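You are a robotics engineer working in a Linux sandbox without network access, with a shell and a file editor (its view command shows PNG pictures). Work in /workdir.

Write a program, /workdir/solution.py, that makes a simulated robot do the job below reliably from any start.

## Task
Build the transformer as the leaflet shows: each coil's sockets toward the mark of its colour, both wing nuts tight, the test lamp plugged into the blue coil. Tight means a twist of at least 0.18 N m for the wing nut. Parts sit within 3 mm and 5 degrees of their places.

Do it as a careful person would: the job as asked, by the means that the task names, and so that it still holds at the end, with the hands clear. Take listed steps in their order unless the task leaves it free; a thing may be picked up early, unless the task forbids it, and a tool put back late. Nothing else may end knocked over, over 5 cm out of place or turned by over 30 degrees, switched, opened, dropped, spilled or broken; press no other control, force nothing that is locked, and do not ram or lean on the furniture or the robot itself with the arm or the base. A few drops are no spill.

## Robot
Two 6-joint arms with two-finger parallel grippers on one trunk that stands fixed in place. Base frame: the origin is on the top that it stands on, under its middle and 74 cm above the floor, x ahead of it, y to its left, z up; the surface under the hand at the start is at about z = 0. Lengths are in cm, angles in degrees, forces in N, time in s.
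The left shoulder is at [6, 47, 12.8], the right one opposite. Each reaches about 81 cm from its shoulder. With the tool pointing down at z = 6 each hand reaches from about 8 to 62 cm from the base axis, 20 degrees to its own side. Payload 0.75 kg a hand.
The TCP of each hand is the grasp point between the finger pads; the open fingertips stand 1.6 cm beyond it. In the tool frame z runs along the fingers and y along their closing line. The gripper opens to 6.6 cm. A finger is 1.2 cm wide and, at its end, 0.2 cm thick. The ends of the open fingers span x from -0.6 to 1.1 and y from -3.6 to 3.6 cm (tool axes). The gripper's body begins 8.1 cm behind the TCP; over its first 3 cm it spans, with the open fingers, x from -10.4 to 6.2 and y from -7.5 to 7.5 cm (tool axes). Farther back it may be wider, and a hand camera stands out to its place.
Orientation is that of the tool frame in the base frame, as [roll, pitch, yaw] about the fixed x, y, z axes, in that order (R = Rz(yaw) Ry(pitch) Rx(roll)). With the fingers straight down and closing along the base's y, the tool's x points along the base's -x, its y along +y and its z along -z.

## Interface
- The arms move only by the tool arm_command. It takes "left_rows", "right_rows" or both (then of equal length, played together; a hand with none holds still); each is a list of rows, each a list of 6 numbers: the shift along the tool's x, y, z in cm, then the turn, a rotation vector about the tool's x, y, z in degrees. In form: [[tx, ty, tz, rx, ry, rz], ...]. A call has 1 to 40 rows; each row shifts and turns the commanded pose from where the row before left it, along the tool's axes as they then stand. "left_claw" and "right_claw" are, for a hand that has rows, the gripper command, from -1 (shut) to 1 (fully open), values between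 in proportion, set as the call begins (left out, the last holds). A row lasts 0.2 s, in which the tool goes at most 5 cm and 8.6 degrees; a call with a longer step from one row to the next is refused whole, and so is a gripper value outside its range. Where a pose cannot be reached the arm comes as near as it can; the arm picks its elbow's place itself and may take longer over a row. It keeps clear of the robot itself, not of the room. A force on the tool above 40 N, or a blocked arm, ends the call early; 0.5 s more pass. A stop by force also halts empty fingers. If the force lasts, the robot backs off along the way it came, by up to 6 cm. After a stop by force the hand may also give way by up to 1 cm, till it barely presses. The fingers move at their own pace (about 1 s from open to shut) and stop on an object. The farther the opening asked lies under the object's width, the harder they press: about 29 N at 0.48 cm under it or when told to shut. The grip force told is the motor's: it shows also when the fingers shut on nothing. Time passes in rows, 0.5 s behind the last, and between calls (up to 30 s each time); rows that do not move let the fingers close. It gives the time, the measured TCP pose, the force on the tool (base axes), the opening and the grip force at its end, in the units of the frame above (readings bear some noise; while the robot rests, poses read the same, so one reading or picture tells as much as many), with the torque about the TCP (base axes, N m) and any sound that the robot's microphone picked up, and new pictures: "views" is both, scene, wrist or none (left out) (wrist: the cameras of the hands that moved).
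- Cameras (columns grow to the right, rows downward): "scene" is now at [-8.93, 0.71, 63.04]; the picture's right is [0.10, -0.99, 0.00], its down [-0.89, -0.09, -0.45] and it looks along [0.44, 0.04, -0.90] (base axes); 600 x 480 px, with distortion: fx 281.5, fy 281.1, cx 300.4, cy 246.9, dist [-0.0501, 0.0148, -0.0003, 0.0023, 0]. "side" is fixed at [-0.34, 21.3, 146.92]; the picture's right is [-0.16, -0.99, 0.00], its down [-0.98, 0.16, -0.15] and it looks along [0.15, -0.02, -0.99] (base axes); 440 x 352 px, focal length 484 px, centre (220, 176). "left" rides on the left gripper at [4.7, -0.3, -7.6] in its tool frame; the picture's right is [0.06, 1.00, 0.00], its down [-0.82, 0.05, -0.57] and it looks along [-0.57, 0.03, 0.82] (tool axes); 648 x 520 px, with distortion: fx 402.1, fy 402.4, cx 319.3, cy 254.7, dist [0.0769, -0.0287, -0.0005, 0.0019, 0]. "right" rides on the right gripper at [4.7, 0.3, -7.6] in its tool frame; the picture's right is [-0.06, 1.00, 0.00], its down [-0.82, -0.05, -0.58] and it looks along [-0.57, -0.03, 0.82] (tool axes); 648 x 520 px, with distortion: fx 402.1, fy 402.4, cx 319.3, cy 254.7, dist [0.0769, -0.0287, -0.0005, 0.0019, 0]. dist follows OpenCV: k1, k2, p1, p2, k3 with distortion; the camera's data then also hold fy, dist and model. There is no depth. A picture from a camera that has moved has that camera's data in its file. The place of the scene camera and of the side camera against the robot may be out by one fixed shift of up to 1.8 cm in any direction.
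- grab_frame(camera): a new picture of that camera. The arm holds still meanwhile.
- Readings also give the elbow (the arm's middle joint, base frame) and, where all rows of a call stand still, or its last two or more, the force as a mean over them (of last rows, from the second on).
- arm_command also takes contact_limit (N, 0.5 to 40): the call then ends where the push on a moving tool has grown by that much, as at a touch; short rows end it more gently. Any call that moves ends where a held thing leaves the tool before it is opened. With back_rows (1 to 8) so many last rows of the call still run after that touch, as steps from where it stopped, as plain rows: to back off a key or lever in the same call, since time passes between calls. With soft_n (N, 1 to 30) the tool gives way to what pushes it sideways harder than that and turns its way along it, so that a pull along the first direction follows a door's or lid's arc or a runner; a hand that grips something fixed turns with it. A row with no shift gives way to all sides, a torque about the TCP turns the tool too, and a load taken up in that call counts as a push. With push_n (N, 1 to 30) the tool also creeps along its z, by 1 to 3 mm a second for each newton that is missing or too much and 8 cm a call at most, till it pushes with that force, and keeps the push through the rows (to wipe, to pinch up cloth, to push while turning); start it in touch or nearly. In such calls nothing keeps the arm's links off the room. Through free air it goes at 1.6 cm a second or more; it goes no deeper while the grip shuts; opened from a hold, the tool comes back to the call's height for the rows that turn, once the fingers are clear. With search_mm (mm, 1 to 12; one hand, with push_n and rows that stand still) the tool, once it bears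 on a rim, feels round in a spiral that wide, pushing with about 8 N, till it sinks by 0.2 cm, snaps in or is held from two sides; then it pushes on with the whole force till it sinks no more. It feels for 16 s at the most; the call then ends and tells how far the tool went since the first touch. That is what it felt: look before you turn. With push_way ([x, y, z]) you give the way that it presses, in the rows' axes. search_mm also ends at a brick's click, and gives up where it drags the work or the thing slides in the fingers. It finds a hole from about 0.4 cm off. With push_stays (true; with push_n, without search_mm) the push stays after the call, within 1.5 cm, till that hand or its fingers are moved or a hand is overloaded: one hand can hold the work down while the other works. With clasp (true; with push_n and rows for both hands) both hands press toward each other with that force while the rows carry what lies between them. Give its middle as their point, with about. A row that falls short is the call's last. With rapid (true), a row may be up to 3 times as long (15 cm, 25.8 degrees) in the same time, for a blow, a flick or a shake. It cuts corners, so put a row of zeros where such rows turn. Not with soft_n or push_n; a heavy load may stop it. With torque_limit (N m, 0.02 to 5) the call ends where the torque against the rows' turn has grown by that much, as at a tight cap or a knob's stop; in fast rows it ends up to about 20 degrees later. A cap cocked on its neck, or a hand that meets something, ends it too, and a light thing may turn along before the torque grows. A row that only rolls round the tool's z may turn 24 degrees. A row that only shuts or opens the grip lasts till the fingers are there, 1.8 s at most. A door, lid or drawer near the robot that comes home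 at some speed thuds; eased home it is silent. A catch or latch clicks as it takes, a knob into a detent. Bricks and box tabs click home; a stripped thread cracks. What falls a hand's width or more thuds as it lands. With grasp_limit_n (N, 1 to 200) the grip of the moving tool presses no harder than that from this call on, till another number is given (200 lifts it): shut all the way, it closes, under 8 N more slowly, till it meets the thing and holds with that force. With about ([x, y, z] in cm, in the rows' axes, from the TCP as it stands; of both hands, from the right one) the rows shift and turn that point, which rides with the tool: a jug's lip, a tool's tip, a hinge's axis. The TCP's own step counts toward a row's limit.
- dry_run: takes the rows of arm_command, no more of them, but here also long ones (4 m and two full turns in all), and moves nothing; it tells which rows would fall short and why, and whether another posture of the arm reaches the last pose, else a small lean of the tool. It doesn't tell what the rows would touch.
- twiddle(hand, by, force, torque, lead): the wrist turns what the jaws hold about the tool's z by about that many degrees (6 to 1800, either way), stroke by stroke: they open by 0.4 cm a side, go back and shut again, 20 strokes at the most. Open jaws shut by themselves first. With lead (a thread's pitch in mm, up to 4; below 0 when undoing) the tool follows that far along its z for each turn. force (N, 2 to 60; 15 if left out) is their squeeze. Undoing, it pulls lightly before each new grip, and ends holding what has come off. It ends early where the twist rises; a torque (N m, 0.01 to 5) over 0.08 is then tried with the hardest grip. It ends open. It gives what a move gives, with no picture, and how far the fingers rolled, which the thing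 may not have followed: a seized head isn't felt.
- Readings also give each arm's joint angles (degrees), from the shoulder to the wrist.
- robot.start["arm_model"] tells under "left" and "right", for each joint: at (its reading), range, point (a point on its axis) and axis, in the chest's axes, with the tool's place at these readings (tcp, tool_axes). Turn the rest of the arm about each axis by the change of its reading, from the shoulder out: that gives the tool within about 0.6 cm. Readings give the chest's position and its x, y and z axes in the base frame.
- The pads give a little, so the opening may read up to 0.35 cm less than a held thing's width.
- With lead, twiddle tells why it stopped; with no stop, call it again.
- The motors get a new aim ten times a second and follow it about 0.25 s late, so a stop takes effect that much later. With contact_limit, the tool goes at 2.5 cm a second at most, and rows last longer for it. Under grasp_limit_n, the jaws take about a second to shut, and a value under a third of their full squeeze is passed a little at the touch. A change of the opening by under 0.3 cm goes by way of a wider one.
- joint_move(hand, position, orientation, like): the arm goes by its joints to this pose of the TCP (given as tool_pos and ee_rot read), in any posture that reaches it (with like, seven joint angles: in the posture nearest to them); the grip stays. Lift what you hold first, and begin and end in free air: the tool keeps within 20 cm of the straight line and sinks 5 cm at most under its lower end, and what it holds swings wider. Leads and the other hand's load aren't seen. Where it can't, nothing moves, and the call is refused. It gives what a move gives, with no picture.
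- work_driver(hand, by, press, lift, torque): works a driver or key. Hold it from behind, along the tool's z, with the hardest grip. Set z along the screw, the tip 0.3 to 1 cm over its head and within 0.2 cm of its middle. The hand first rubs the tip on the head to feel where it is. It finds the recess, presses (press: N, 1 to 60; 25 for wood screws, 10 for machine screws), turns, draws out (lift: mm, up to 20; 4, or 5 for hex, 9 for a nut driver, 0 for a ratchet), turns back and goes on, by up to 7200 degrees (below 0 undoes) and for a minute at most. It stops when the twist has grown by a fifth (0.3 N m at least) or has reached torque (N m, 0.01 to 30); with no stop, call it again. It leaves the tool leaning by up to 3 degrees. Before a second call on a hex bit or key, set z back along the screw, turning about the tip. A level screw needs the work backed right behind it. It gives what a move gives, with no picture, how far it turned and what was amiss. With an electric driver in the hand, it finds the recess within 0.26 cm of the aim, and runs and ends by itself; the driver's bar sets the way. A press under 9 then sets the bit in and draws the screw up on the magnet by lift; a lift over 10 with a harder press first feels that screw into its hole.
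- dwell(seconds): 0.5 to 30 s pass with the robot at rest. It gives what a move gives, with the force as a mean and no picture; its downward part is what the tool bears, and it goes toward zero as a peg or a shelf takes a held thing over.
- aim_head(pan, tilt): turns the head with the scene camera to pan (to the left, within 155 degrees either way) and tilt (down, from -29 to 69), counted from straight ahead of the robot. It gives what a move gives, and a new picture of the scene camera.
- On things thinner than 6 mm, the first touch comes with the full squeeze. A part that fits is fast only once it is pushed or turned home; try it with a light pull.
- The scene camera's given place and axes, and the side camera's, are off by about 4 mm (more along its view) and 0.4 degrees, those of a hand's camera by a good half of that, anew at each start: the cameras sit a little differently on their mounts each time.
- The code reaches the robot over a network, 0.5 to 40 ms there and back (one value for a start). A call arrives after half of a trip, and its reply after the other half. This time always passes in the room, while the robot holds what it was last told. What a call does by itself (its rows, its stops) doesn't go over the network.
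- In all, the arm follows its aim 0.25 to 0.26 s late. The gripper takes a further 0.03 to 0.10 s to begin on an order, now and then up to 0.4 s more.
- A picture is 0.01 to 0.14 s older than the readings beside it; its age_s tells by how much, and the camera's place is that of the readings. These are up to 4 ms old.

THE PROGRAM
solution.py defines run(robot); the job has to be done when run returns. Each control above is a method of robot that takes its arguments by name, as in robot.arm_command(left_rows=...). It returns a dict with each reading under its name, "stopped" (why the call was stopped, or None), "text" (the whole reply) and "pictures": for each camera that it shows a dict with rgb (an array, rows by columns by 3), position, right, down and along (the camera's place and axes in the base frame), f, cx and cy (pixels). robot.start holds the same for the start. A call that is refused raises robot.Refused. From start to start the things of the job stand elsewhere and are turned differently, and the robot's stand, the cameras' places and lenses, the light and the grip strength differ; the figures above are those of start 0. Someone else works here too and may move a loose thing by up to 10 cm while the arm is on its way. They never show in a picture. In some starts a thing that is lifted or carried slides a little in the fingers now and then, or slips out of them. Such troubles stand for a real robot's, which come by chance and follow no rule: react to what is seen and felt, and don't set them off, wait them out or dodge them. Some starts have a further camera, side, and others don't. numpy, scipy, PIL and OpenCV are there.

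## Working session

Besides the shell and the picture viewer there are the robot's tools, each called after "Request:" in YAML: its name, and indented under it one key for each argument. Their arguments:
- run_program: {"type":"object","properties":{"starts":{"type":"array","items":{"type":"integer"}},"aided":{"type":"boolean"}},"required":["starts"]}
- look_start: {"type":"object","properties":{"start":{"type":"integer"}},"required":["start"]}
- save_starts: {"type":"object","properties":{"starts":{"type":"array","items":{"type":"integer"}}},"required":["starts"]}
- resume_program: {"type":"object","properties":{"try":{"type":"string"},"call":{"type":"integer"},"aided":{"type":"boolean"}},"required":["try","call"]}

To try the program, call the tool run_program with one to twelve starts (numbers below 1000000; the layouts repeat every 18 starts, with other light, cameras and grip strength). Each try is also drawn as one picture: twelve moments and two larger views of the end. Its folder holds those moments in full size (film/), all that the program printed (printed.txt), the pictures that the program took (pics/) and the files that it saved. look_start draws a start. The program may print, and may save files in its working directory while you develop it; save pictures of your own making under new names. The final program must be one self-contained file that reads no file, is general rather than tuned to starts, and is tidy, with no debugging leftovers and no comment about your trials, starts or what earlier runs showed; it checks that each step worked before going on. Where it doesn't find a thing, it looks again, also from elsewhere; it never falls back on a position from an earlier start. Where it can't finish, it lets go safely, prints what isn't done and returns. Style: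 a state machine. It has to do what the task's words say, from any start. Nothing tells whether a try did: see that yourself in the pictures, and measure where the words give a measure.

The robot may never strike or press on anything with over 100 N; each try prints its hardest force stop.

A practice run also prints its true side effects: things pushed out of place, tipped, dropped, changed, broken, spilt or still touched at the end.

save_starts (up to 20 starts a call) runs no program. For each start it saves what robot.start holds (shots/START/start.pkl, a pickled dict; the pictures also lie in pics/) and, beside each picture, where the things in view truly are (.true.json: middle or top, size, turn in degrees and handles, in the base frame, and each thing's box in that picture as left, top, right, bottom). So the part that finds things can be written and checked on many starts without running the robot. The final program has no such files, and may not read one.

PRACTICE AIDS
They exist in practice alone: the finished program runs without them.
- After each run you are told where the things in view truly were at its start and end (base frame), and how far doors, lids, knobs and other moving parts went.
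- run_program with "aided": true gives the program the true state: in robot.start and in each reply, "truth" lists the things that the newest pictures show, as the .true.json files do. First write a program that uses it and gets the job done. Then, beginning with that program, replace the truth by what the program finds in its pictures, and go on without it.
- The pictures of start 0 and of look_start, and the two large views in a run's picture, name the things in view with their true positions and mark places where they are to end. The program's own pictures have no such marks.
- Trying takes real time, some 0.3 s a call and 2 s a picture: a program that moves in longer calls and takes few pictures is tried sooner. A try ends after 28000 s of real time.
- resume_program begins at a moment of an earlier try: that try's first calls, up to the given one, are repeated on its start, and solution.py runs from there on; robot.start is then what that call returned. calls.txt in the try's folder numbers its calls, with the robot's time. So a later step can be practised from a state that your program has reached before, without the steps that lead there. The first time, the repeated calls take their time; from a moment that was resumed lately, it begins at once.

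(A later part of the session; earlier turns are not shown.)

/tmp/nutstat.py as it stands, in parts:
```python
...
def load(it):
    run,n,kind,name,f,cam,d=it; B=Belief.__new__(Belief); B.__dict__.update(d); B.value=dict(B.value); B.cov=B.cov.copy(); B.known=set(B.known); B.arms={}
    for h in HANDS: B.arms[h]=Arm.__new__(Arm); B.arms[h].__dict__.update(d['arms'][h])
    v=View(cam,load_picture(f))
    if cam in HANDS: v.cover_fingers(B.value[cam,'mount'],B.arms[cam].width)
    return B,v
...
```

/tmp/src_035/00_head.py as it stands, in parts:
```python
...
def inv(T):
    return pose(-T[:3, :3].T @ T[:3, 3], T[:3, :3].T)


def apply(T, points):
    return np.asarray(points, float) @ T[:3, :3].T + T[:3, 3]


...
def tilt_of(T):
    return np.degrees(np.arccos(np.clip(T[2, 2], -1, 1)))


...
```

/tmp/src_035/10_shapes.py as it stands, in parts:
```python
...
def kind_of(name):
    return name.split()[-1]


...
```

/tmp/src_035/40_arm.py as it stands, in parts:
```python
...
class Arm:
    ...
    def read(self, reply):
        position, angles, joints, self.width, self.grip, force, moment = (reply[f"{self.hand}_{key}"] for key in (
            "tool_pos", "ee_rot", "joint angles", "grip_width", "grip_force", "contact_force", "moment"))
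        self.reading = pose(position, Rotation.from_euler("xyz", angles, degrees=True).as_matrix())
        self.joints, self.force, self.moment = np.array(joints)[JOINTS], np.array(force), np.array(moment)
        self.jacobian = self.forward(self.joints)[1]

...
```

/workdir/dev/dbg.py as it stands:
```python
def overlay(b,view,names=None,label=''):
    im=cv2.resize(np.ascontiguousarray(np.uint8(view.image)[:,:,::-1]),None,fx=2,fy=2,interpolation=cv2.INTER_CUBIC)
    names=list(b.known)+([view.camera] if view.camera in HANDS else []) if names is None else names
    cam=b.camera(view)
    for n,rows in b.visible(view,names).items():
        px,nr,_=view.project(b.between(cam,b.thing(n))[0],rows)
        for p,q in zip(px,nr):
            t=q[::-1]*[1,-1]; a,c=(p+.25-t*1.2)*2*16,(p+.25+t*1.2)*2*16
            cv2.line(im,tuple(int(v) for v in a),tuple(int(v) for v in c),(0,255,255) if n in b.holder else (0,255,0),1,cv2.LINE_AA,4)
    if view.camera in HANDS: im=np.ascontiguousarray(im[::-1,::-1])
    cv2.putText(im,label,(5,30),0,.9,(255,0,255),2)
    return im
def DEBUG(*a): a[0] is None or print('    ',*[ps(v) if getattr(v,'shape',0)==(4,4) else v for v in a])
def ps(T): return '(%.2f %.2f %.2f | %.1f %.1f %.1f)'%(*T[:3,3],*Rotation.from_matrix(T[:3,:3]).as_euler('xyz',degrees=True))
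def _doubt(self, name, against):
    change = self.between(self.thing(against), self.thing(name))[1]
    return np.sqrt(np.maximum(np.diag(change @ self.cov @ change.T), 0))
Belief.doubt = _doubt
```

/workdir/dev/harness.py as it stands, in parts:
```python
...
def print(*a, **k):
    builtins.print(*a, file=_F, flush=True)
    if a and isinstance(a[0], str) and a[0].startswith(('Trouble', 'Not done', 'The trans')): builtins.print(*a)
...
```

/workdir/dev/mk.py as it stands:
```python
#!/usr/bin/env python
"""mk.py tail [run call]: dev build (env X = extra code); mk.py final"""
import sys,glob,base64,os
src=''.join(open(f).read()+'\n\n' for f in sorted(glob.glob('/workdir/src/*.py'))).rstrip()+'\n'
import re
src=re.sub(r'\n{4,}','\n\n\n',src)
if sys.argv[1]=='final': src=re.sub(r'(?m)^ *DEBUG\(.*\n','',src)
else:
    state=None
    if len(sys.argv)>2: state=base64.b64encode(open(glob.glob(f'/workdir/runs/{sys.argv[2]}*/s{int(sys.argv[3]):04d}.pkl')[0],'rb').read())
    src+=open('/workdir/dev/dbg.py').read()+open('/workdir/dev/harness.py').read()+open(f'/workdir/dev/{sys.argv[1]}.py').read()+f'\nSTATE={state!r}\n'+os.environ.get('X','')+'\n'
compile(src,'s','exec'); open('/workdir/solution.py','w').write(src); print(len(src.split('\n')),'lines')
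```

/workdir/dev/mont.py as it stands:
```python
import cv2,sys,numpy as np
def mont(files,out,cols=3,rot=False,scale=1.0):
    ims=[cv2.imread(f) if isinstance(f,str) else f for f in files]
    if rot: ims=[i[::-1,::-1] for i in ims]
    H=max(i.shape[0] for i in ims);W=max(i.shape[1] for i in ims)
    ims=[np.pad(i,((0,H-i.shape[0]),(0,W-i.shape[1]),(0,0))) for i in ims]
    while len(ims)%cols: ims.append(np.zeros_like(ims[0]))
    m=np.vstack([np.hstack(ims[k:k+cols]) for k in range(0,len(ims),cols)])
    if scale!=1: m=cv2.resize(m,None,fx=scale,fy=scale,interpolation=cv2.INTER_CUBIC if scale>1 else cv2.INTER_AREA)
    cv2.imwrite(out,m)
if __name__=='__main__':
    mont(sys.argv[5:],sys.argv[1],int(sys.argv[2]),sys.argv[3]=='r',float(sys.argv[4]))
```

View /tmp/m.png

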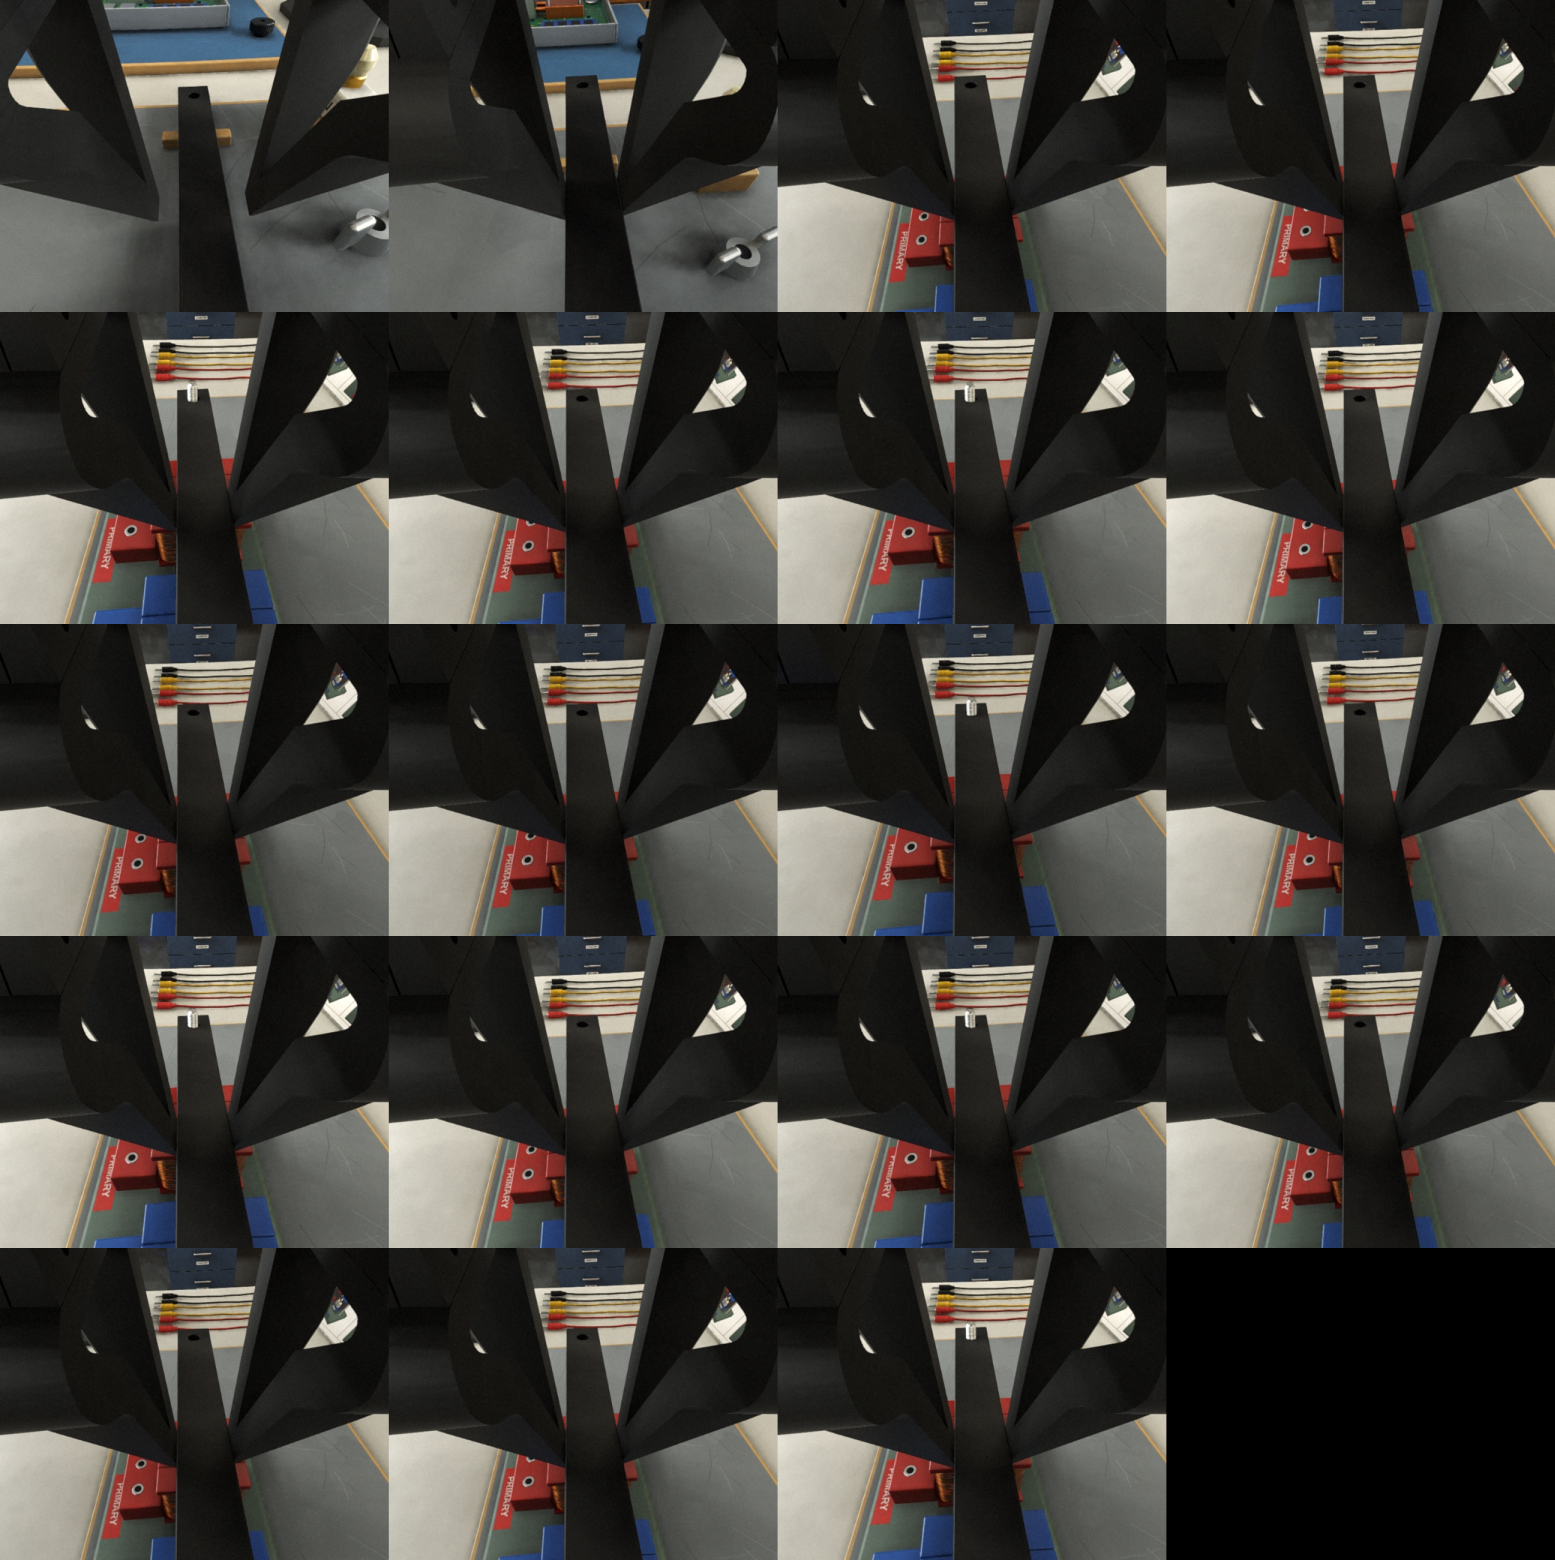

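```bash
cd /workdir; cp solution.py /tmp/final_036.py; cat dev/harness.py dev/job.py; cat dev/p.sh dev/q.sh; python dev/mk.py job
```

```text
# ---- dev harness
import pickle, base64, time as _time, builtins, traceback
np.set_printoptions(suppress=True, linewidth=220, precision=2)
_F = open('dev.txt', 'w')
def print(*a, **k):
    builtins.print(*a, file=_F, flush=True)
    if a and isinstance(a[0], str) and a[0].startswith(('Trouble', 'Not done', 'The trans')): builtins.print(*a)
class Spy:
    def __init__(s, robot, n=0):
        s.r, s.start, s.Refused, s.n, s.log, s.truth, s.rig = robot, robot.start, robot.Refused, n, [], robot.start.get('truth'), None
    def __getattr__(s, k):
        def f(**a):
            try: r = getattr(s.r, k)(**a)
            finally: s.n += 1
            if r.get('truth'): s.truth = r['truth']
            s.log.append((s.n, k, a, {q: v for q, v in r.items() if q != 'pictures'}, {h: x.command for h, x in s.rig.arms.items()} if s.rig else None))
            if k not in ('grab_frame', 'aim_head', 'dry_run'):
                h = a.get('hand') or ('left' if 'left_rows' in a else 'right')
                extra = [l for l in r['text'].split('\n') if not l.startswith(('left_', 'right_', 'chest', 'head', 'time_s', 'left joints', 'right joints')) and l.strip()]
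                print('  #%d %.0fs %s %s p%s F%s M%s w%.2f g%.0f %s' % (s.n, r['time_s'], k[:7], h[0], r[h + '_tool_pos'], r[h + '_contact_force'], r[h + '_moment'], r[h + '_grip_width'], r[h + '_grip_force'], extra or r['stopped'] or ''))
            return r
        return f
TRUE = {'iron core': 'core', 'iron yoke': 'yoke', 'test lamp': 'lamp', 'core stand': 'stand', 'red coil': 0, 'blue coil': 0, 'clamp bar': 0, 'wing nut': 0}
def truth(spy, *names):
    names = ['wing nut' if 'nut' in n else n for n in names]
    for t in spy.truth or []:
        if t['name'] in TRUE and (not names or (TRUE[t['name']] or t['name']) in names): print('   TRUE', t['name'], t['centre'], t['yaw'], t['tilt'], t['foot_top_z'])
def watch(rig):
    spy = rig.robot; spy.rig = rig
    old = Belief.observe
    def observe(b, view, unsure=()):
        f = old(b, view, unsure)
        print('  #%d look %s' % (spy.n, view.camera), ' '.join('%s %.2f/%d' % (n, *v) for n, v in f.items()), *['| %s %s' % (n, ps(b.value[n])) for n in b.holder])
        if unsure and f.get(unsure[0], (0, 0))[0] < FOUND: truth(spy, *unsure)
        cv2.imwrite('o%04d%s.jpg' % (spy.n, view.camera[0]), overlay(b, view, label=str(spy.n)), [1, 80])
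        return f
    Belief.observe = observe
def dump(rig, tag, **more):
    b = rig.belief
    pickle.dump(dict(n=rig.robot.n, arms={h: a.__dict__ for h, a in rig.arms.items()}, belief={k: v for k, v in b.__dict__.items() if k != 'arms'}, more=more), open('s%04d.pkl' % rig.robot.n, 'wb'))
    print('== STATE', rig.robot.n, tag)
def dumpviews(rig, views):
    pickle.dump([dict(v.__dict__, image=np.uint8(v.image), cache={}) for v in views], open('v%04d.pkl' % rig.robot.n, 'wb'))
def restore(robot):
    d = pickle.loads(base64.b64decode(STATE))
    rig = Rig.__new__(Rig); rig.robot = Spy(robot, d['n']); rig.arms = {}
    for h in HANDS:
        rig.arms[h] = Arm.__new__(Arm); rig.arms[h].__dict__.update(d['arms'][h])
    rig.belief = Belief.__new__(Belief); rig.belief.__dict__.update(d['belief']); rig.belief.arms = rig.arms; rig.heard = ''; rig.belief.__dict__.setdefault('ghosts', [])
    return rig, d['more']
def run(robot):
    rig, more = restore(robot) if STATE else (Rig(Spy(robot)), None)
    watch(rig)
    try: main(rig, more)
    except Exception: print(traceback.format_exc()); raise
    finally:
        pickle.dump(rig.robot.log, open('log.pkl', 'wb')); print('cpu', _time.process_time())
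VICTIMS = {}
SEED = 0
STOP = ()
def inject(rig, job):
    rng = np.random.default_rng([SEED, int(abs(rig.arms['left'].reading[:3, 3]).sum() * 1000)])
    victims = [n for n in ORDER if rng.random() < VICTIMS.get(n, 0)]; print('victims', victims)
    H = job.handler; travel, send, armed = H.travel, rig.send, []
    def my_travel(hand, goal, opening=None):
        if job.name in victims and rig.belief.holder.get(job.name) == hand:
            victims.remove(job.name); armed.append(1)
        return travel(hand, goal, opening)
    def my_send(hand, poses, pause=1, opening=None, **o):
        if not armed: return send(hand, poses, pause, opening, **o)
        armed.clear(); k = int(rng.uniform(0, 0.85) * len(poses)); w = rig.arms[hand].width
        if k: send(hand, poses[:k], 0)
        print('DROP', job.name, ps(rig.belief[job.name]), k, len(poses))
        send(hand, poses[k:k + 1], 1, min(w + 1.2, 6.6)); send(hand, [], 4, 0)
        rig.arms[hand].command = rig.arms[hand].reading
        raise Stopped('injected drop')
    H.travel, rig.send = my_travel, my_send
def main(rig, more):
    global Rig
    R = Rig; Rig = lambda r: rig; job = Job(rig.robot); Rig = R
    def hook(state):
        if isinstance(state, list):
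            if job.name in job.lost_at: truth(rig.robot, job.name)
            return dumpviews(rig, state) or ''
        d = {k: v for k, v in job.__dict__.items() if k not in ('rig', 'handler', 'robot', 'belief', 'planner', 'hook', 'grasp')}
        g = job.grasp and (job.grasp.hand, tuple(job.grasp.handle), job.grasp.tool, job.grasp.pickup, job.grasp.opening, tuple(job.grasp.seat))
        if state.__name__ in ('confirm', 'recover', 'place', 'put_down', 'screw', 'release', 'tighten', 'plug'): truth(rig.robot, job.name, 'stand')
        dump(rig, '%s %s' % (state.__name__, job.name), job=d, grasp=g, state=state.__name__)
        if state.__name__ in STOP: raise StopIteration
    job.hook = hook
    state = job.locate
    if more:
        for k, v in more['job'].pop('mishaps', {}).items():
            if v and k == more['job']['name']: job.lost_at[k] = v[-1]; job.troubles[k] = 1
        rig.belief.ghosts = [g for g in rig.belief.ghosts if g[1].ndim == 2]
        job.__dict__.update(more['job']); g = more['grasp']; state = getattr(job, more['state'])
        job.grasp = g and (Grasp(g[0], Handle(*g[1]), *g[2:5], Seat(*g[5])) if len(g) > 4 else Grasp(g[0], Handle(*g[1], 0), g[2], g[2], min(g[1][2] + 1.6, 6.6), Seat(*g[3])))
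    inject(rig, job)
    with contextlib.suppress(StopIteration): job.run(state)
#!/bin/bash
d=$(ls -d /workdir/runs/${1:-*}* | tail -1); echo $d
cut -c1-${W:-200} $d/dev.txt | sed 's/arm_com //; s/ M\[[^]]*, \([^],]*\)\]/ Mz\1/; s/ w[0-9.]* g[0-9]* $//'
#!/bin/bash
# short log without moves
d=$(ls -d /workdir/runs/${1:-*}* | tail -1); echo $d
grep -v -E "arm_com|TRUE core stand|support|^ *level|held \{|widened|look scene|STATE.*(resume|carry)" $d/dev.txt | sed -E 's/(stand|lamp holder|core|red coil|blue coil) [0-9.]+\/[0-9]+ //g' | awk '$0!=p{print} {p=$0}' | cut -c1-${W:-170}
2088 lines
```

Request:
run_program:
  starts: [163,144]
  aided: true

```text
start 163: the program ran to its end; ended at 749 s after 523 calls; force stops 0; side effects: none; picture: runs/037_start163/film.png
truly, at the start (base frame, cm): iron core middle [35.6, 24.5, 4.6], turned -90.0 degrees; red coil middle [24.5, 27.8, 3.1], turned -82.0 degrees; blue coil middle [24.8, 19.1, 3.1], turned -96.0 degrees; iron yoke middle [38.4, -22.5, 2.0], turned -4.0 degrees; clamp bar middle [29.8, -17.5, 2.2], turned -90.0 degrees; wing nut middle [20.9, -11.0, 2.0], turned -160.0 degrees; wing nut middle [23.3, -16.2, 2.0], turned -160.0 degrees; test lamp middle [22.1, -22.5, 3.8], turned -90.0 degrees; core stand middle [25.4, 3.0, 7.2], turned -90.0 degrees; grey work board middle [30.6, 3.0, 1.3], turned -90.0 degrees; red patch lead middle [37.0, 43.0, 0.2]; red banana plug middle [22.0, 41.0, 0.6], turned 94.0 degrees; transformer leaflet middle [60.1, 39.9, 13.3], turned -90.0 degrees; red banana plug middle [22.0, 45.0, 0.6], turned 117.0 degrees; knurled nut middle [21.9, -39.5, 1.7], turned 180.0 degrees; yellow patch lead middle [37.0, 49.4, 0.2]
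truly, at the end (base frame, cm): iron core middle [26.6, 2.9, 6.4], turned 90.0 degrees; red coil middle [25.3, 6.5, 6.9], turned -90.0 degrees; blue coil middle [25.3, -0.8, 6.9], turned -90.0 degrees; iron yoke middle [26.7, 3.0, 10.4], turned -90.0 degrees; clamp bar middle [26.6, 2.9, 11.8], turned 90.0 degrees; wing nut middle [26.6, 10.8, 13.2], turned 59.0 degrees; wing nut middle [26.6, -4.8, 13.2], turned 107.0 degrees; test lamp middle [22.5, -0.8, 7.7], turned 90.0 degrees; red banana plug middle [22.0, 41.0, 0.6], turned 94.0 degrees; red patch lead middle [37.0, 43.0, 0.2]; red banana plug middle [22.0, 45.0, 0.6], turned 117.0 degrees; knurled nut middle [21.9, -39.5, 1.7], turned 180.0 degrees; yellow banana plug middle [22.0, 47.4, 0.6], turned -95.0 degrees; yellow patch lead middle [37.0, 49.4, 0.2]; yellow banana plug middle [22.0, 51.4, 0.6], turned 91.0 degrees; black banana plug middle [22.0, 53.8, 0.6], turned 112.0 degrees
Trouble at the second nut: the second nut isn't where it was.
The transformer is built.

start 144: the program ran to its end; ended at 716 s after 504 calls; force stops 0; side effects: none; picture: runs/037_start144/film.png
truly, at the start (base frame, cm): iron core middle [30.6, 24.5, 4.6], turned -90.0 degrees; red coil middle [19.5, 27.8, 3.1], turned -82.0 degrees; blue coil middle [19.8, 19.1, 3.1], turned -96.0 degrees; iron yoke middle [33.4, -22.5, 2.0], turned -4.0 degrees; clamp bar middle [24.8, -17.5, 2.2], turned -90.0 degrees; wing nut middle [15.9, -11.0, 2.0], turned -160.0 degrees; wing nut middle [18.3, -16.2, 2.0], turned -160.0 degrees; test lamp middle [17.1, -22.5, 3.8], turned -90.0 degrees; grey work board middle [25.6, 3.0, 1.3], turned -90.0 degrees; core stand middle [20.4, 3.0, 7.2], turned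 -90.0 degrees; red patch lead middle [32.0, 43.0, 0.2]; red banana plug middle [17.0, 41.0, 0.6], turned 94.0 degrees; transformer leaflet middle [54.9, 41.2, 13.3], turned -89.0 degrees; air duct middle [47.3, -40.0, 1.7], turned 0.0 degrees; red banana plug middle [17.0, 45.0, 0.6], turned 117.0 degrees; knurled nut middle [16.9, -39.5, 1.7], turned 180.0 degrees
truly, at the end (base frame, cm): iron core middle [21.6, 3.0, 6.4], turned 90.0 degrees; red coil middle [20.3, 6.6, 6.9], turned -90.0 degrees; blue coil middle [20.2, -0.8, 6.9], turned -90.0 degrees; iron yoke middle [21.7, 3.0, 10.4], turned 90.0 degrees; clamp bar middle [21.7, 2.9, 11.8], turned -90.0 degrees; wing nut middle [21.6, 10.8, 13.2], turned -163.0 degrees; wing nut middle [21.6, -4.8, 13.2], turned 150.0 degrees; test lamp middle [17.4, -0.8, 7.7], turned 89.0 degrees; red banana plug middle [17.0, 41.0, 0.6], turned 94.0 degrees; knurled nut middle [16.9, -39.5, 1.7], turned 180.0 degrees; red patch lead middle [32.0, 43.0, 0.2]; red banana plug middle [17.0, 45.0, 0.6], turned 117.0 degrees; yellow banana plug middle [17.0, 47.4, 0.6], turned -95.0 degrees; yellow patch lead middle [32.0, 49.4, 0.2]; yellow banana plug middle [17.0, 51.4, 0.6], turned 91.0 degrees; repair board middle [35.1, -45.5, 0.5], turned 0.0 degrees
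The transformer is built.
```

```bash
cd /workdir; P=runs/036_start163/pics; cat > /tmp/a.py <<'E'
import sys; sys.path.insert(0,'/workdir/dev')
from mont import mont
import cv2
P='/workdir/runs/036_start163/pics/'
ims=[]
for n in (221,241,260,282,298,321):
    im=cv2.imread(P+f'{n}_scene.png'); ims.append(cv2.resize(im[170:290,220:400],None,fx=4,fy=4,interpolation=cv2.INTER_CUBIC))
mont(ims,'/tmp/m.png',2)
mont([P+f'{n}_left.png' for n in (222,242,261,322)],'/tmp/m2.png',2,True)
E
python /tmp/a.py; grep -n grab_frame runs/036_start163/calls.txt | tail -40 | tr '\n' ';'
```

```text
149:149 226.3 s grab_frame;159:159 235.2 s grab_frame;164:164 241.7 s grab_frame;166:166 250.5 s grab_frame;168:168 252.6 s grab_frame;170:170 255.0 s grab_frame;175:175 260.8 s grab_frame;177:177 268.2 s grab_frame;182:182 272.6 s grab_frame;194:194 283.8 s grab_frame;195:195 284.5 s grab_frame;196:196 286.3 s grab_frame;198:198 288.2 s grab_frame;213:213 301.4 s grab_frame;214:214 302.0 s grab_frame;215:215 303.9 s grab_frame;220:220 308.4 s grab_frame;231:231 318.1 s grab_frame;232:232 318.9 s grab_frame;233:233 320.8 s grab_frame;238:238 324.9 s grab_frame;252:252 337.8 s grab_frame;253:253 338.5 s grab_frame;254:254 340.1 s grab_frame;257:257 342.7 s grab_frame;268:268 352.3 s grab_frame;269:269 352.9 s grab_frame;270:270 354.6 s grab_frame;273:273 357.2 s grab_frame;282:282 365.5 s grab_frame;283:283 366.2 s grab_frame;284:284 367.2 s grab_frame;287:287 369.8 s grab_frame;291:291 373.2 s grab_frame;292:292 373.6 s grab_frame;293:293 374.6 s grab_frame;298:298 378.7 s grab_frame;312:312 391.6 s grab_frame;313:313 392.2 s grab_frame;314:314 393.9 s grab_frame;
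```

View /tmp/m.png

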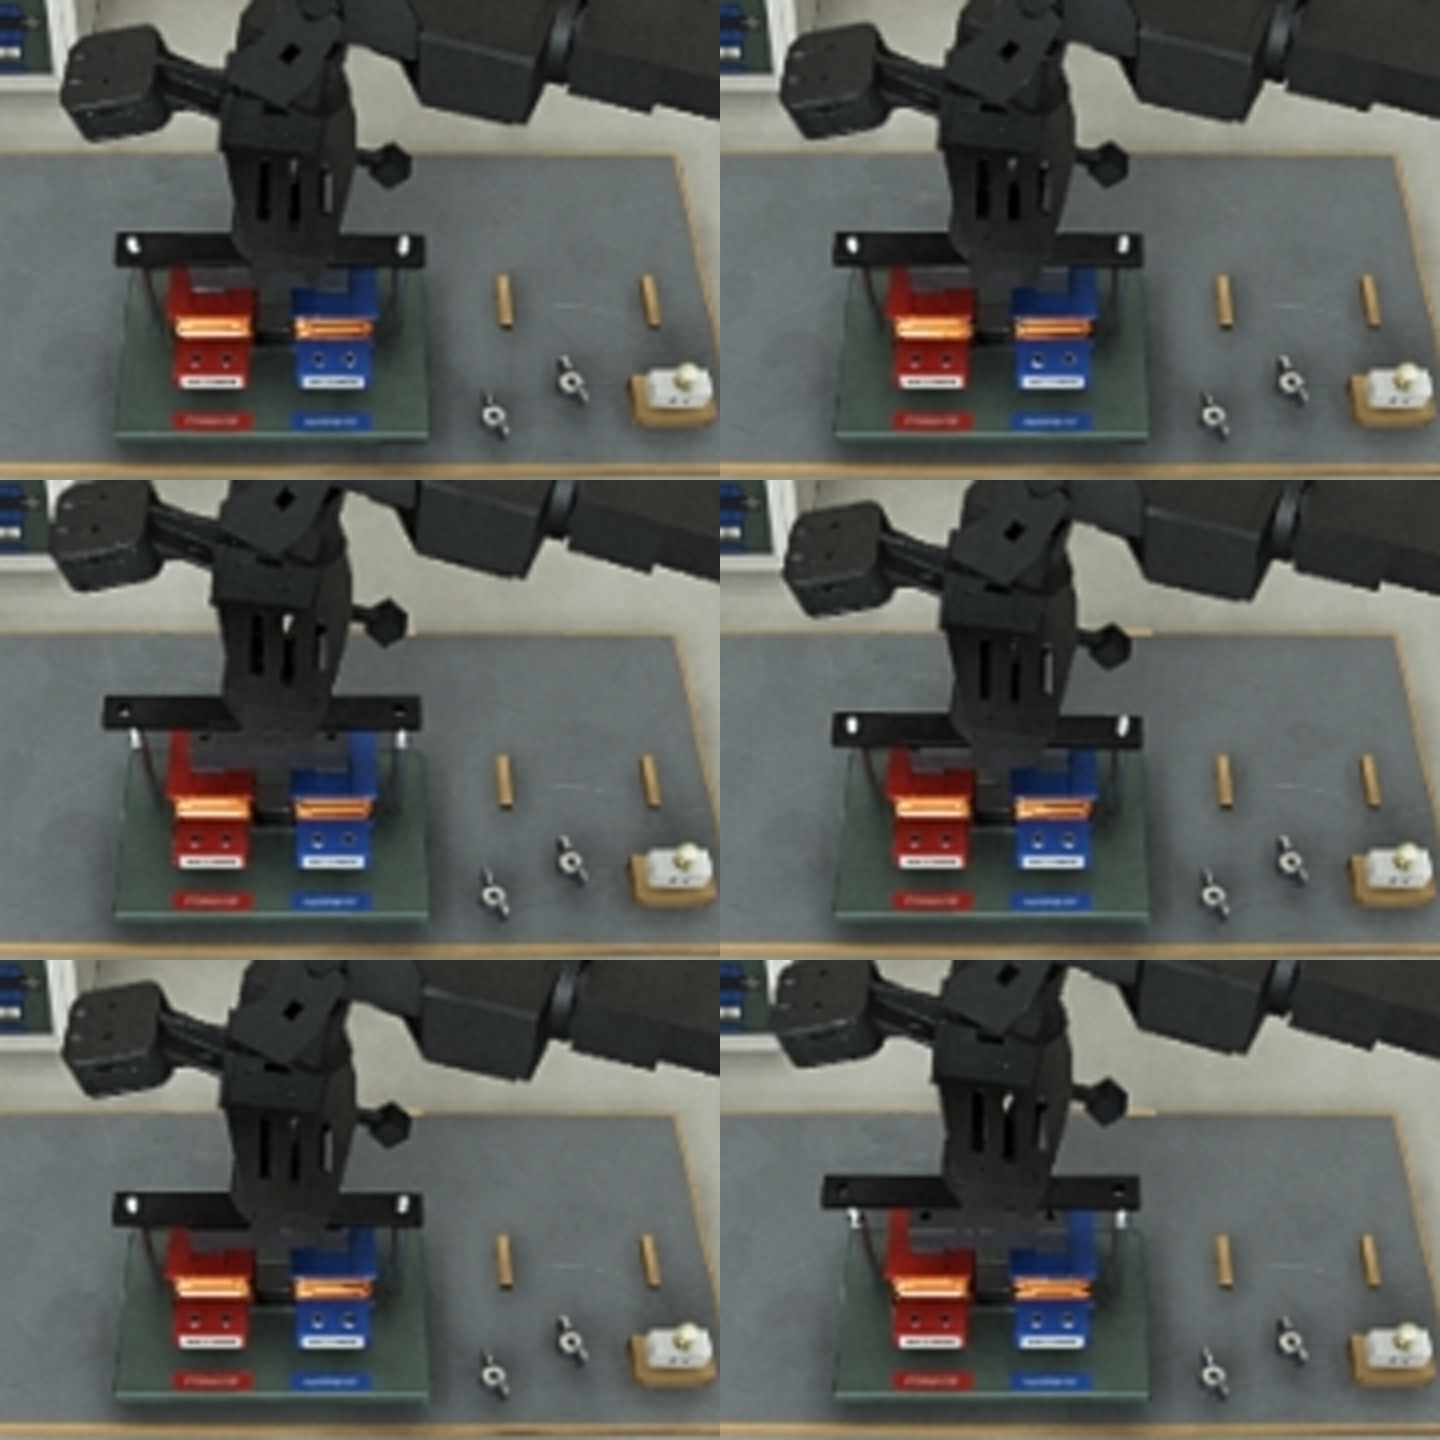

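```bash
cd /workdir; cat > solution.py <<'E'
def run(robot):
    s = robot.start
    r = robot.grab_frame(camera="scene")
    for t in r.get("truth", []):
        if t["name"] in ("clamp bar", "iron yoke", "core stand", "iron core"):
            print({k: v for k, v in t.items() if k not in ("box",)})
    r = robot.dwell(seconds=0.5)
    print(r["text"])
E
```

```text
(no output)
```

Request:
resume_program:
  try: "036_start163"
  call: 194
  aided: true

```text
start 163: the program ran to its end; ended at 285 s after 2 calls; force stops 0; side effects: tf yoke is still touched; tf bar is still touched; picture: runs/038_start163/film.png
truly, at the start (base frame, cm): iron core middle [35.6, 24.5, 4.6], turned -90.0 degrees; red coil middle [24.5, 27.8, 3.1], turned -82.0 degrees; blue coil middle [24.8, 19.1, 3.1], turned -96.0 degrees; iron yoke middle [38.4, -22.5, 2.0], turned -4.0 degrees; clamp bar middle [29.8, -17.5, 2.2], turned -90.0 degrees; wing nut middle [20.9, -11.0, 2.0], turned -160.0 degrees; wing nut middle [23.3, -16.2, 2.0], turned -160.0 degrees; test lamp middle [22.1, -22.5, 3.8], turned -90.0 degrees; core stand middle [25.4, 3.0, 7.2], turned -90.0 degrees; grey work board middle [30.6, 3.0, 1.3], turned -90.0 degrees; red patch lead middle [37.0, 43.0, 0.2]; red banana plug middle [22.0, 41.0, 0.6], turned 94.0 degrees; transformer leaflet middle [60.1, 39.9, 13.3], turned -90.0 degrees; red banana plug middle [22.0, 45.0, 0.6], turned 117.0 degrees; knurled nut middle [21.9, -39.5, 1.7], turned 180.0 degrees; yellow patch lead middle [37.0, 49.4, 0.2]
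truly, at the end (base frame, cm): iron core middle [26.7, 2.9, 6.4], turned 90.0 degrees; red coil middle [25.4, 6.6, 6.9], turned -90.0 degrees; blue coil middle [25.4, -0.8, 6.9], turned -90.0 degrees; iron yoke middle [26.8, 3.0, 10.4], turned -90.0 degrees; clamp bar middle [26.6, 2.9, 12.1], turned 90.0 degrees; wing nut middle [20.9, -11.0, 2.0], turned -160.0 degrees; wing nut middle [23.3, -16.2, 2.0], turned -160.0 degrees; test lamp middle [22.1, -22.5, 3.8], turned -90.0 degrees; core stand middle [25.4, 3.0, 7.2], turned -90.0 degrees; grey work board middle [30.6, 3.0, 1.3], turned -90.0 degrees; red banana plug middle [22.0, 41.0, 0.6], turned 94.0 degrees; red banana plug middle [22.0, 45.0, 0.6], turned 117.0 degrees; red patch lead middle [37.0, 43.0, 0.2]; yellow banana plug middle [22.0, 47.4, 0.6], turned -95.0 degrees; yellow banana plug middle [22.0, 51.4, 0.6], turned 91.0 degrees; yellow patch lead middle [37.0, 49.4, 0.2]
{'name': 'iron core', 'centre': [26.7, 2.9, 6.4], 'size': [9.4, 2.0, 7.2], 'yaw': 90.0, 'tilt': 1, 'foot_top_z': [2.8, 10.0]}
{'name': 'iron yoke', 'centre': [26.8, 3.0, 10.4], 'size': [9.4, 2.0, 2.0], 'yaw': -90.0, 'tilt': 2, 'foot_top_z': [9.4, 11.5]}
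{'name': 'clamp bar', 'centre': [26.7, 2.9, 12.1], 'size': [18.0, 2.0, 0.8], 'yaw': 90.0, 'tilt': 1, 'foot_top_z': [11.6, 12.6]}
{'name': 'core stand', 'centre': [25.4, 3.0, 7.2], 'size': [20.0, 12.5, 12.4], 'yaw': -90.0, 'tilt': 0, 'foot_top_z': [1.0, 13.4]}
time_s: 284.8
left_tool_pos: [28.83, 38.07, 24.21]
left_ee_rot: [178.4, 0.2, 89.9]
left_contact_force: [-0.6, -0.1, -0.5]
left_mean force: [0.17, -0.28, -0.29]
left_moment: [0.01, -0.01, 0.02]
left_grip_width: 6.59
left_grip_force: 0.0
left_joint angles: [21.7, -22.6, 0.0, 109.9, -0.5, 91.1, -68.4]
left_elbow: [0.4, 49.19, 42.82]
right_tool_pos: [26.26, 3.31, 13.37]
right_ee_rot: [-179.3, 12.5, -87.8]
right_contact_force: [1.5, 3.9, 10.2]
right_mean force: [1.46, 3.36, 10.24]
right_moment: [-0.27, 0.03, 0.0]
right_grip_width: 1.91
right_grip_force: 30.8
right_joint angles: [66.3, 30.5, 0.0, 64.8, 5.0, 73.2, -26.8]
right_elbow: [14.21, -28.4, 35.59]
chest position: [0.0, 0.0, 12.8]
chest axes: [[1.0, 0.0, 0.0001], [0.0, 1.0, 0.0], [-0.0001, 0.0, 1.0]]
head pan, tilt: [0.1, 58.1]
```

```bash
cd /workdir; cp /tmp/final_036.py solution.py; cat > /tmp/depth.py <<'E'
import sys; sys.path.insert(0,'/workdir/dev')
from ld import *
import re,os
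out={}
for d in sorted(glob.glob('/workdir/runs/03[3457]_*')):
    run=os.path.basename(d)
    for m in re.finditer(r'== STATE (\d+) (release|screw|plug) (.*)',open(d+'/dev.txt').read()):
        n,st,name=int(m[1]),m[2],m[3]
        dd=pickle.load(open(f'{d}/s{n:04d}.pkl','rb')); b=dd['belief']
        if name not in b['holder']: continue
        held=b['value'][name]; w=dd['arms'][b['holder'][name]]['width']
        tips=np.array([[x,s*w/2,1.617] for x in (-0.138,0.863) for s in (1,-1)])
        low=apply(inv(held),tips)[:,2].min()
        g=dd['more']['grasp']; plan=apply(g[2],tips)[:,2].min()
        out.setdefault(kind_of(name),[]).append((low,plan,180-tilt_of(g[2]),run))
for k,v in out.items():
    a=np.array([x[:3] for x in v]); print(k,len(a),'lowest tip over part underside: pct',np.percentile(a[:,0],[0,5,25,50,75,95,100]),'plan',np.percentile(a[:,1],[0,50,100]),'lean',np.percentile(a[:,2],[0,50,100]))
print([(round(x[0],2),round(x[1],2),round(x[2]),x[3][4:]) for x in sorted(out['bar'])])
E
python /tmp/depth.py; grep -n "" runs/036_start144/calls.txt | tail -3; ls runs/036_start144/pics/*.png | sed 's/.*\///' | tail -45 | tr '\n' ' '
```

```text
core 39 lowest tip over part underside: pct [3.86 3.99 4.06 4.08 4.16 4.67 6.04] plan [4.09 4.1  4.1 ] lean [ 0.  0. 10.]
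coil 76 lowest tip over part underside: pct [1.7  1.86 1.95 2.12 2.18 2.62 2.92] plan [1.97 2.2  2.2 ] lean [ 0.  0. 20.]
yoke 38 lowest tip over part underside: pct [0.03 0.12 0.21 0.25 0.29 0.39 0.51] plan [0.21 0.35 0.35] lean [ 0.  0. 10.]
bar 38 lowest tip over part underside: pct [-0.1  -0.08  0.02  0.07  0.13  0.24  0.38] plan [-0.04  0.1   0.1 ] lean [ 0.  0. 10.]
nut 120 lowest tip over part underside: pct [0.02 0.13 0.23 0.33 0.46 0.66 0.85] plan [0.33 0.35 0.91] lean [ 0.  0. 20.]
lamp 38 lowest tip over part underside: pct [0.14 0.18 0.23 0.28 0.32 0.51 0.76] plan [0.21 0.34 0.35] lean [ 0. 10. 10.]
[(np.float64(-0.1), np.float64(-0.04), 10, 'start109'), (np.float64(-0.1), np.float64(-0.04), 10, 'start73'), (np.float64(-0.08), np.float64(0.1), 0, 'start44'), (np.float64(-0.06), np.float64(0.1), 0, 'start20'), (np.float64(-0.05), np.float64(-0.04), 10, 'start91'), (np.float64(-0.03), np.float64(-0.04), 10, 'start55'), (np.float64(-0.02), np.float64(-0.04), 10, 'start144'), (np.float64(0.01), np.float64(0.1), 0, 'start34'), (np.float64(0.02), np.float64(-0.04), 10, 'start127'), (np.float64(0.02), np.float64(0.1), 0, 'start72'), (np.float64(0.02), np.float64(0.1), 0, 'start108'), (np.float64(0.02), np.float64(-0.04), 10, 'start145'), (np.float64(0.03), np.float64(0.1), 0, 'start54'), (np.float64(0.05), np.float64(0.1), 0, 'start40'), (np.float64(0.05), np.float64(0.1), 0, 'start22'), (np.float64(0.06), np.float64(0.1), 0, 'start28'), (np.float64(0.06), np.float64(0.1), 0, 'start31'), (np.float64(0.06), np.float64(0.1), 0, 'start90'), (np.float64(0.07), np.float64(-0.04), 10, 'start163'), (np.float64(0.07), np.float64(0.1), 0, 'start41'), (np.float64(0.08), np.float64(0.1), 0, 'start25'), (np.float64(0.09), np.float64(0.1), 0, 'start43'), (np.float64(0.09), np.float64(0.1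), 0, 'start29'), (np.float64(0.09), np.float64(0.1), 0, 'start38'), (np.float64(0.1), np.float64(0.1), 0, 'start26'), (np.float64(0.12), np.float64(0.1), 0, 'start21'), (np.float64(0.12), np.float64(0.1), 0, 'start36'), (np.float64(0.12), np.float64(0.1), 0, 'start42'), (np.float64(0.13), np.float64(0.1), 0, 'start39'), (np.float64(0.15), np.float64(0.1), 0, 'start45'), (np.float64(0.15), np.float64(0.1), 0, 'start126'), (np.float64(0.16), np.float64(0.1), 0, 'start24'), (np.float64(0.18), np.float64(0.1), 0, 'start23'), (np.float64(0.19), np.float64(0.1), 0, 'start32'), (np.float64(0.2), np.float64(0.1), 0, 'start27'), (np.float64(0.24), np.float64(0.1), 0, 'start33'), (np.float64(0.25), np.float64(0.1), 0, 'start35'), (np.float64(0.38), np.float64(0.1), 0, 'start30')]
534:534 796.7 s grab_frame
535:535 796.8 s grab_frame
536:536 796.8 s grab_frame
351_left.png 369_left.png 372_right.png 374_right.png 376_right.png 380_right.png 382_right.png 385_right.png 398_right.png 399_scene.png 400_left.png 406_right.png 420_right.png 425_right.png 435_left.png 436_right.png 437_scene.png 440_right.png 442_right.png 444_right.png 450_right.png 457_right.png 462_right.png 468_right.png 473_right.png 480_right.png 486_right.png 491_right.png 498_right.png 504_right.png 510_right.png 520_right.png 538_right.png 540_right.png 542_right.png 544_right.png 550_right.png 552_right.png 558_right.png 568_right.png 570_right.png 575_right.png 578_left.png 579_right.png 580_scene.png 
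```

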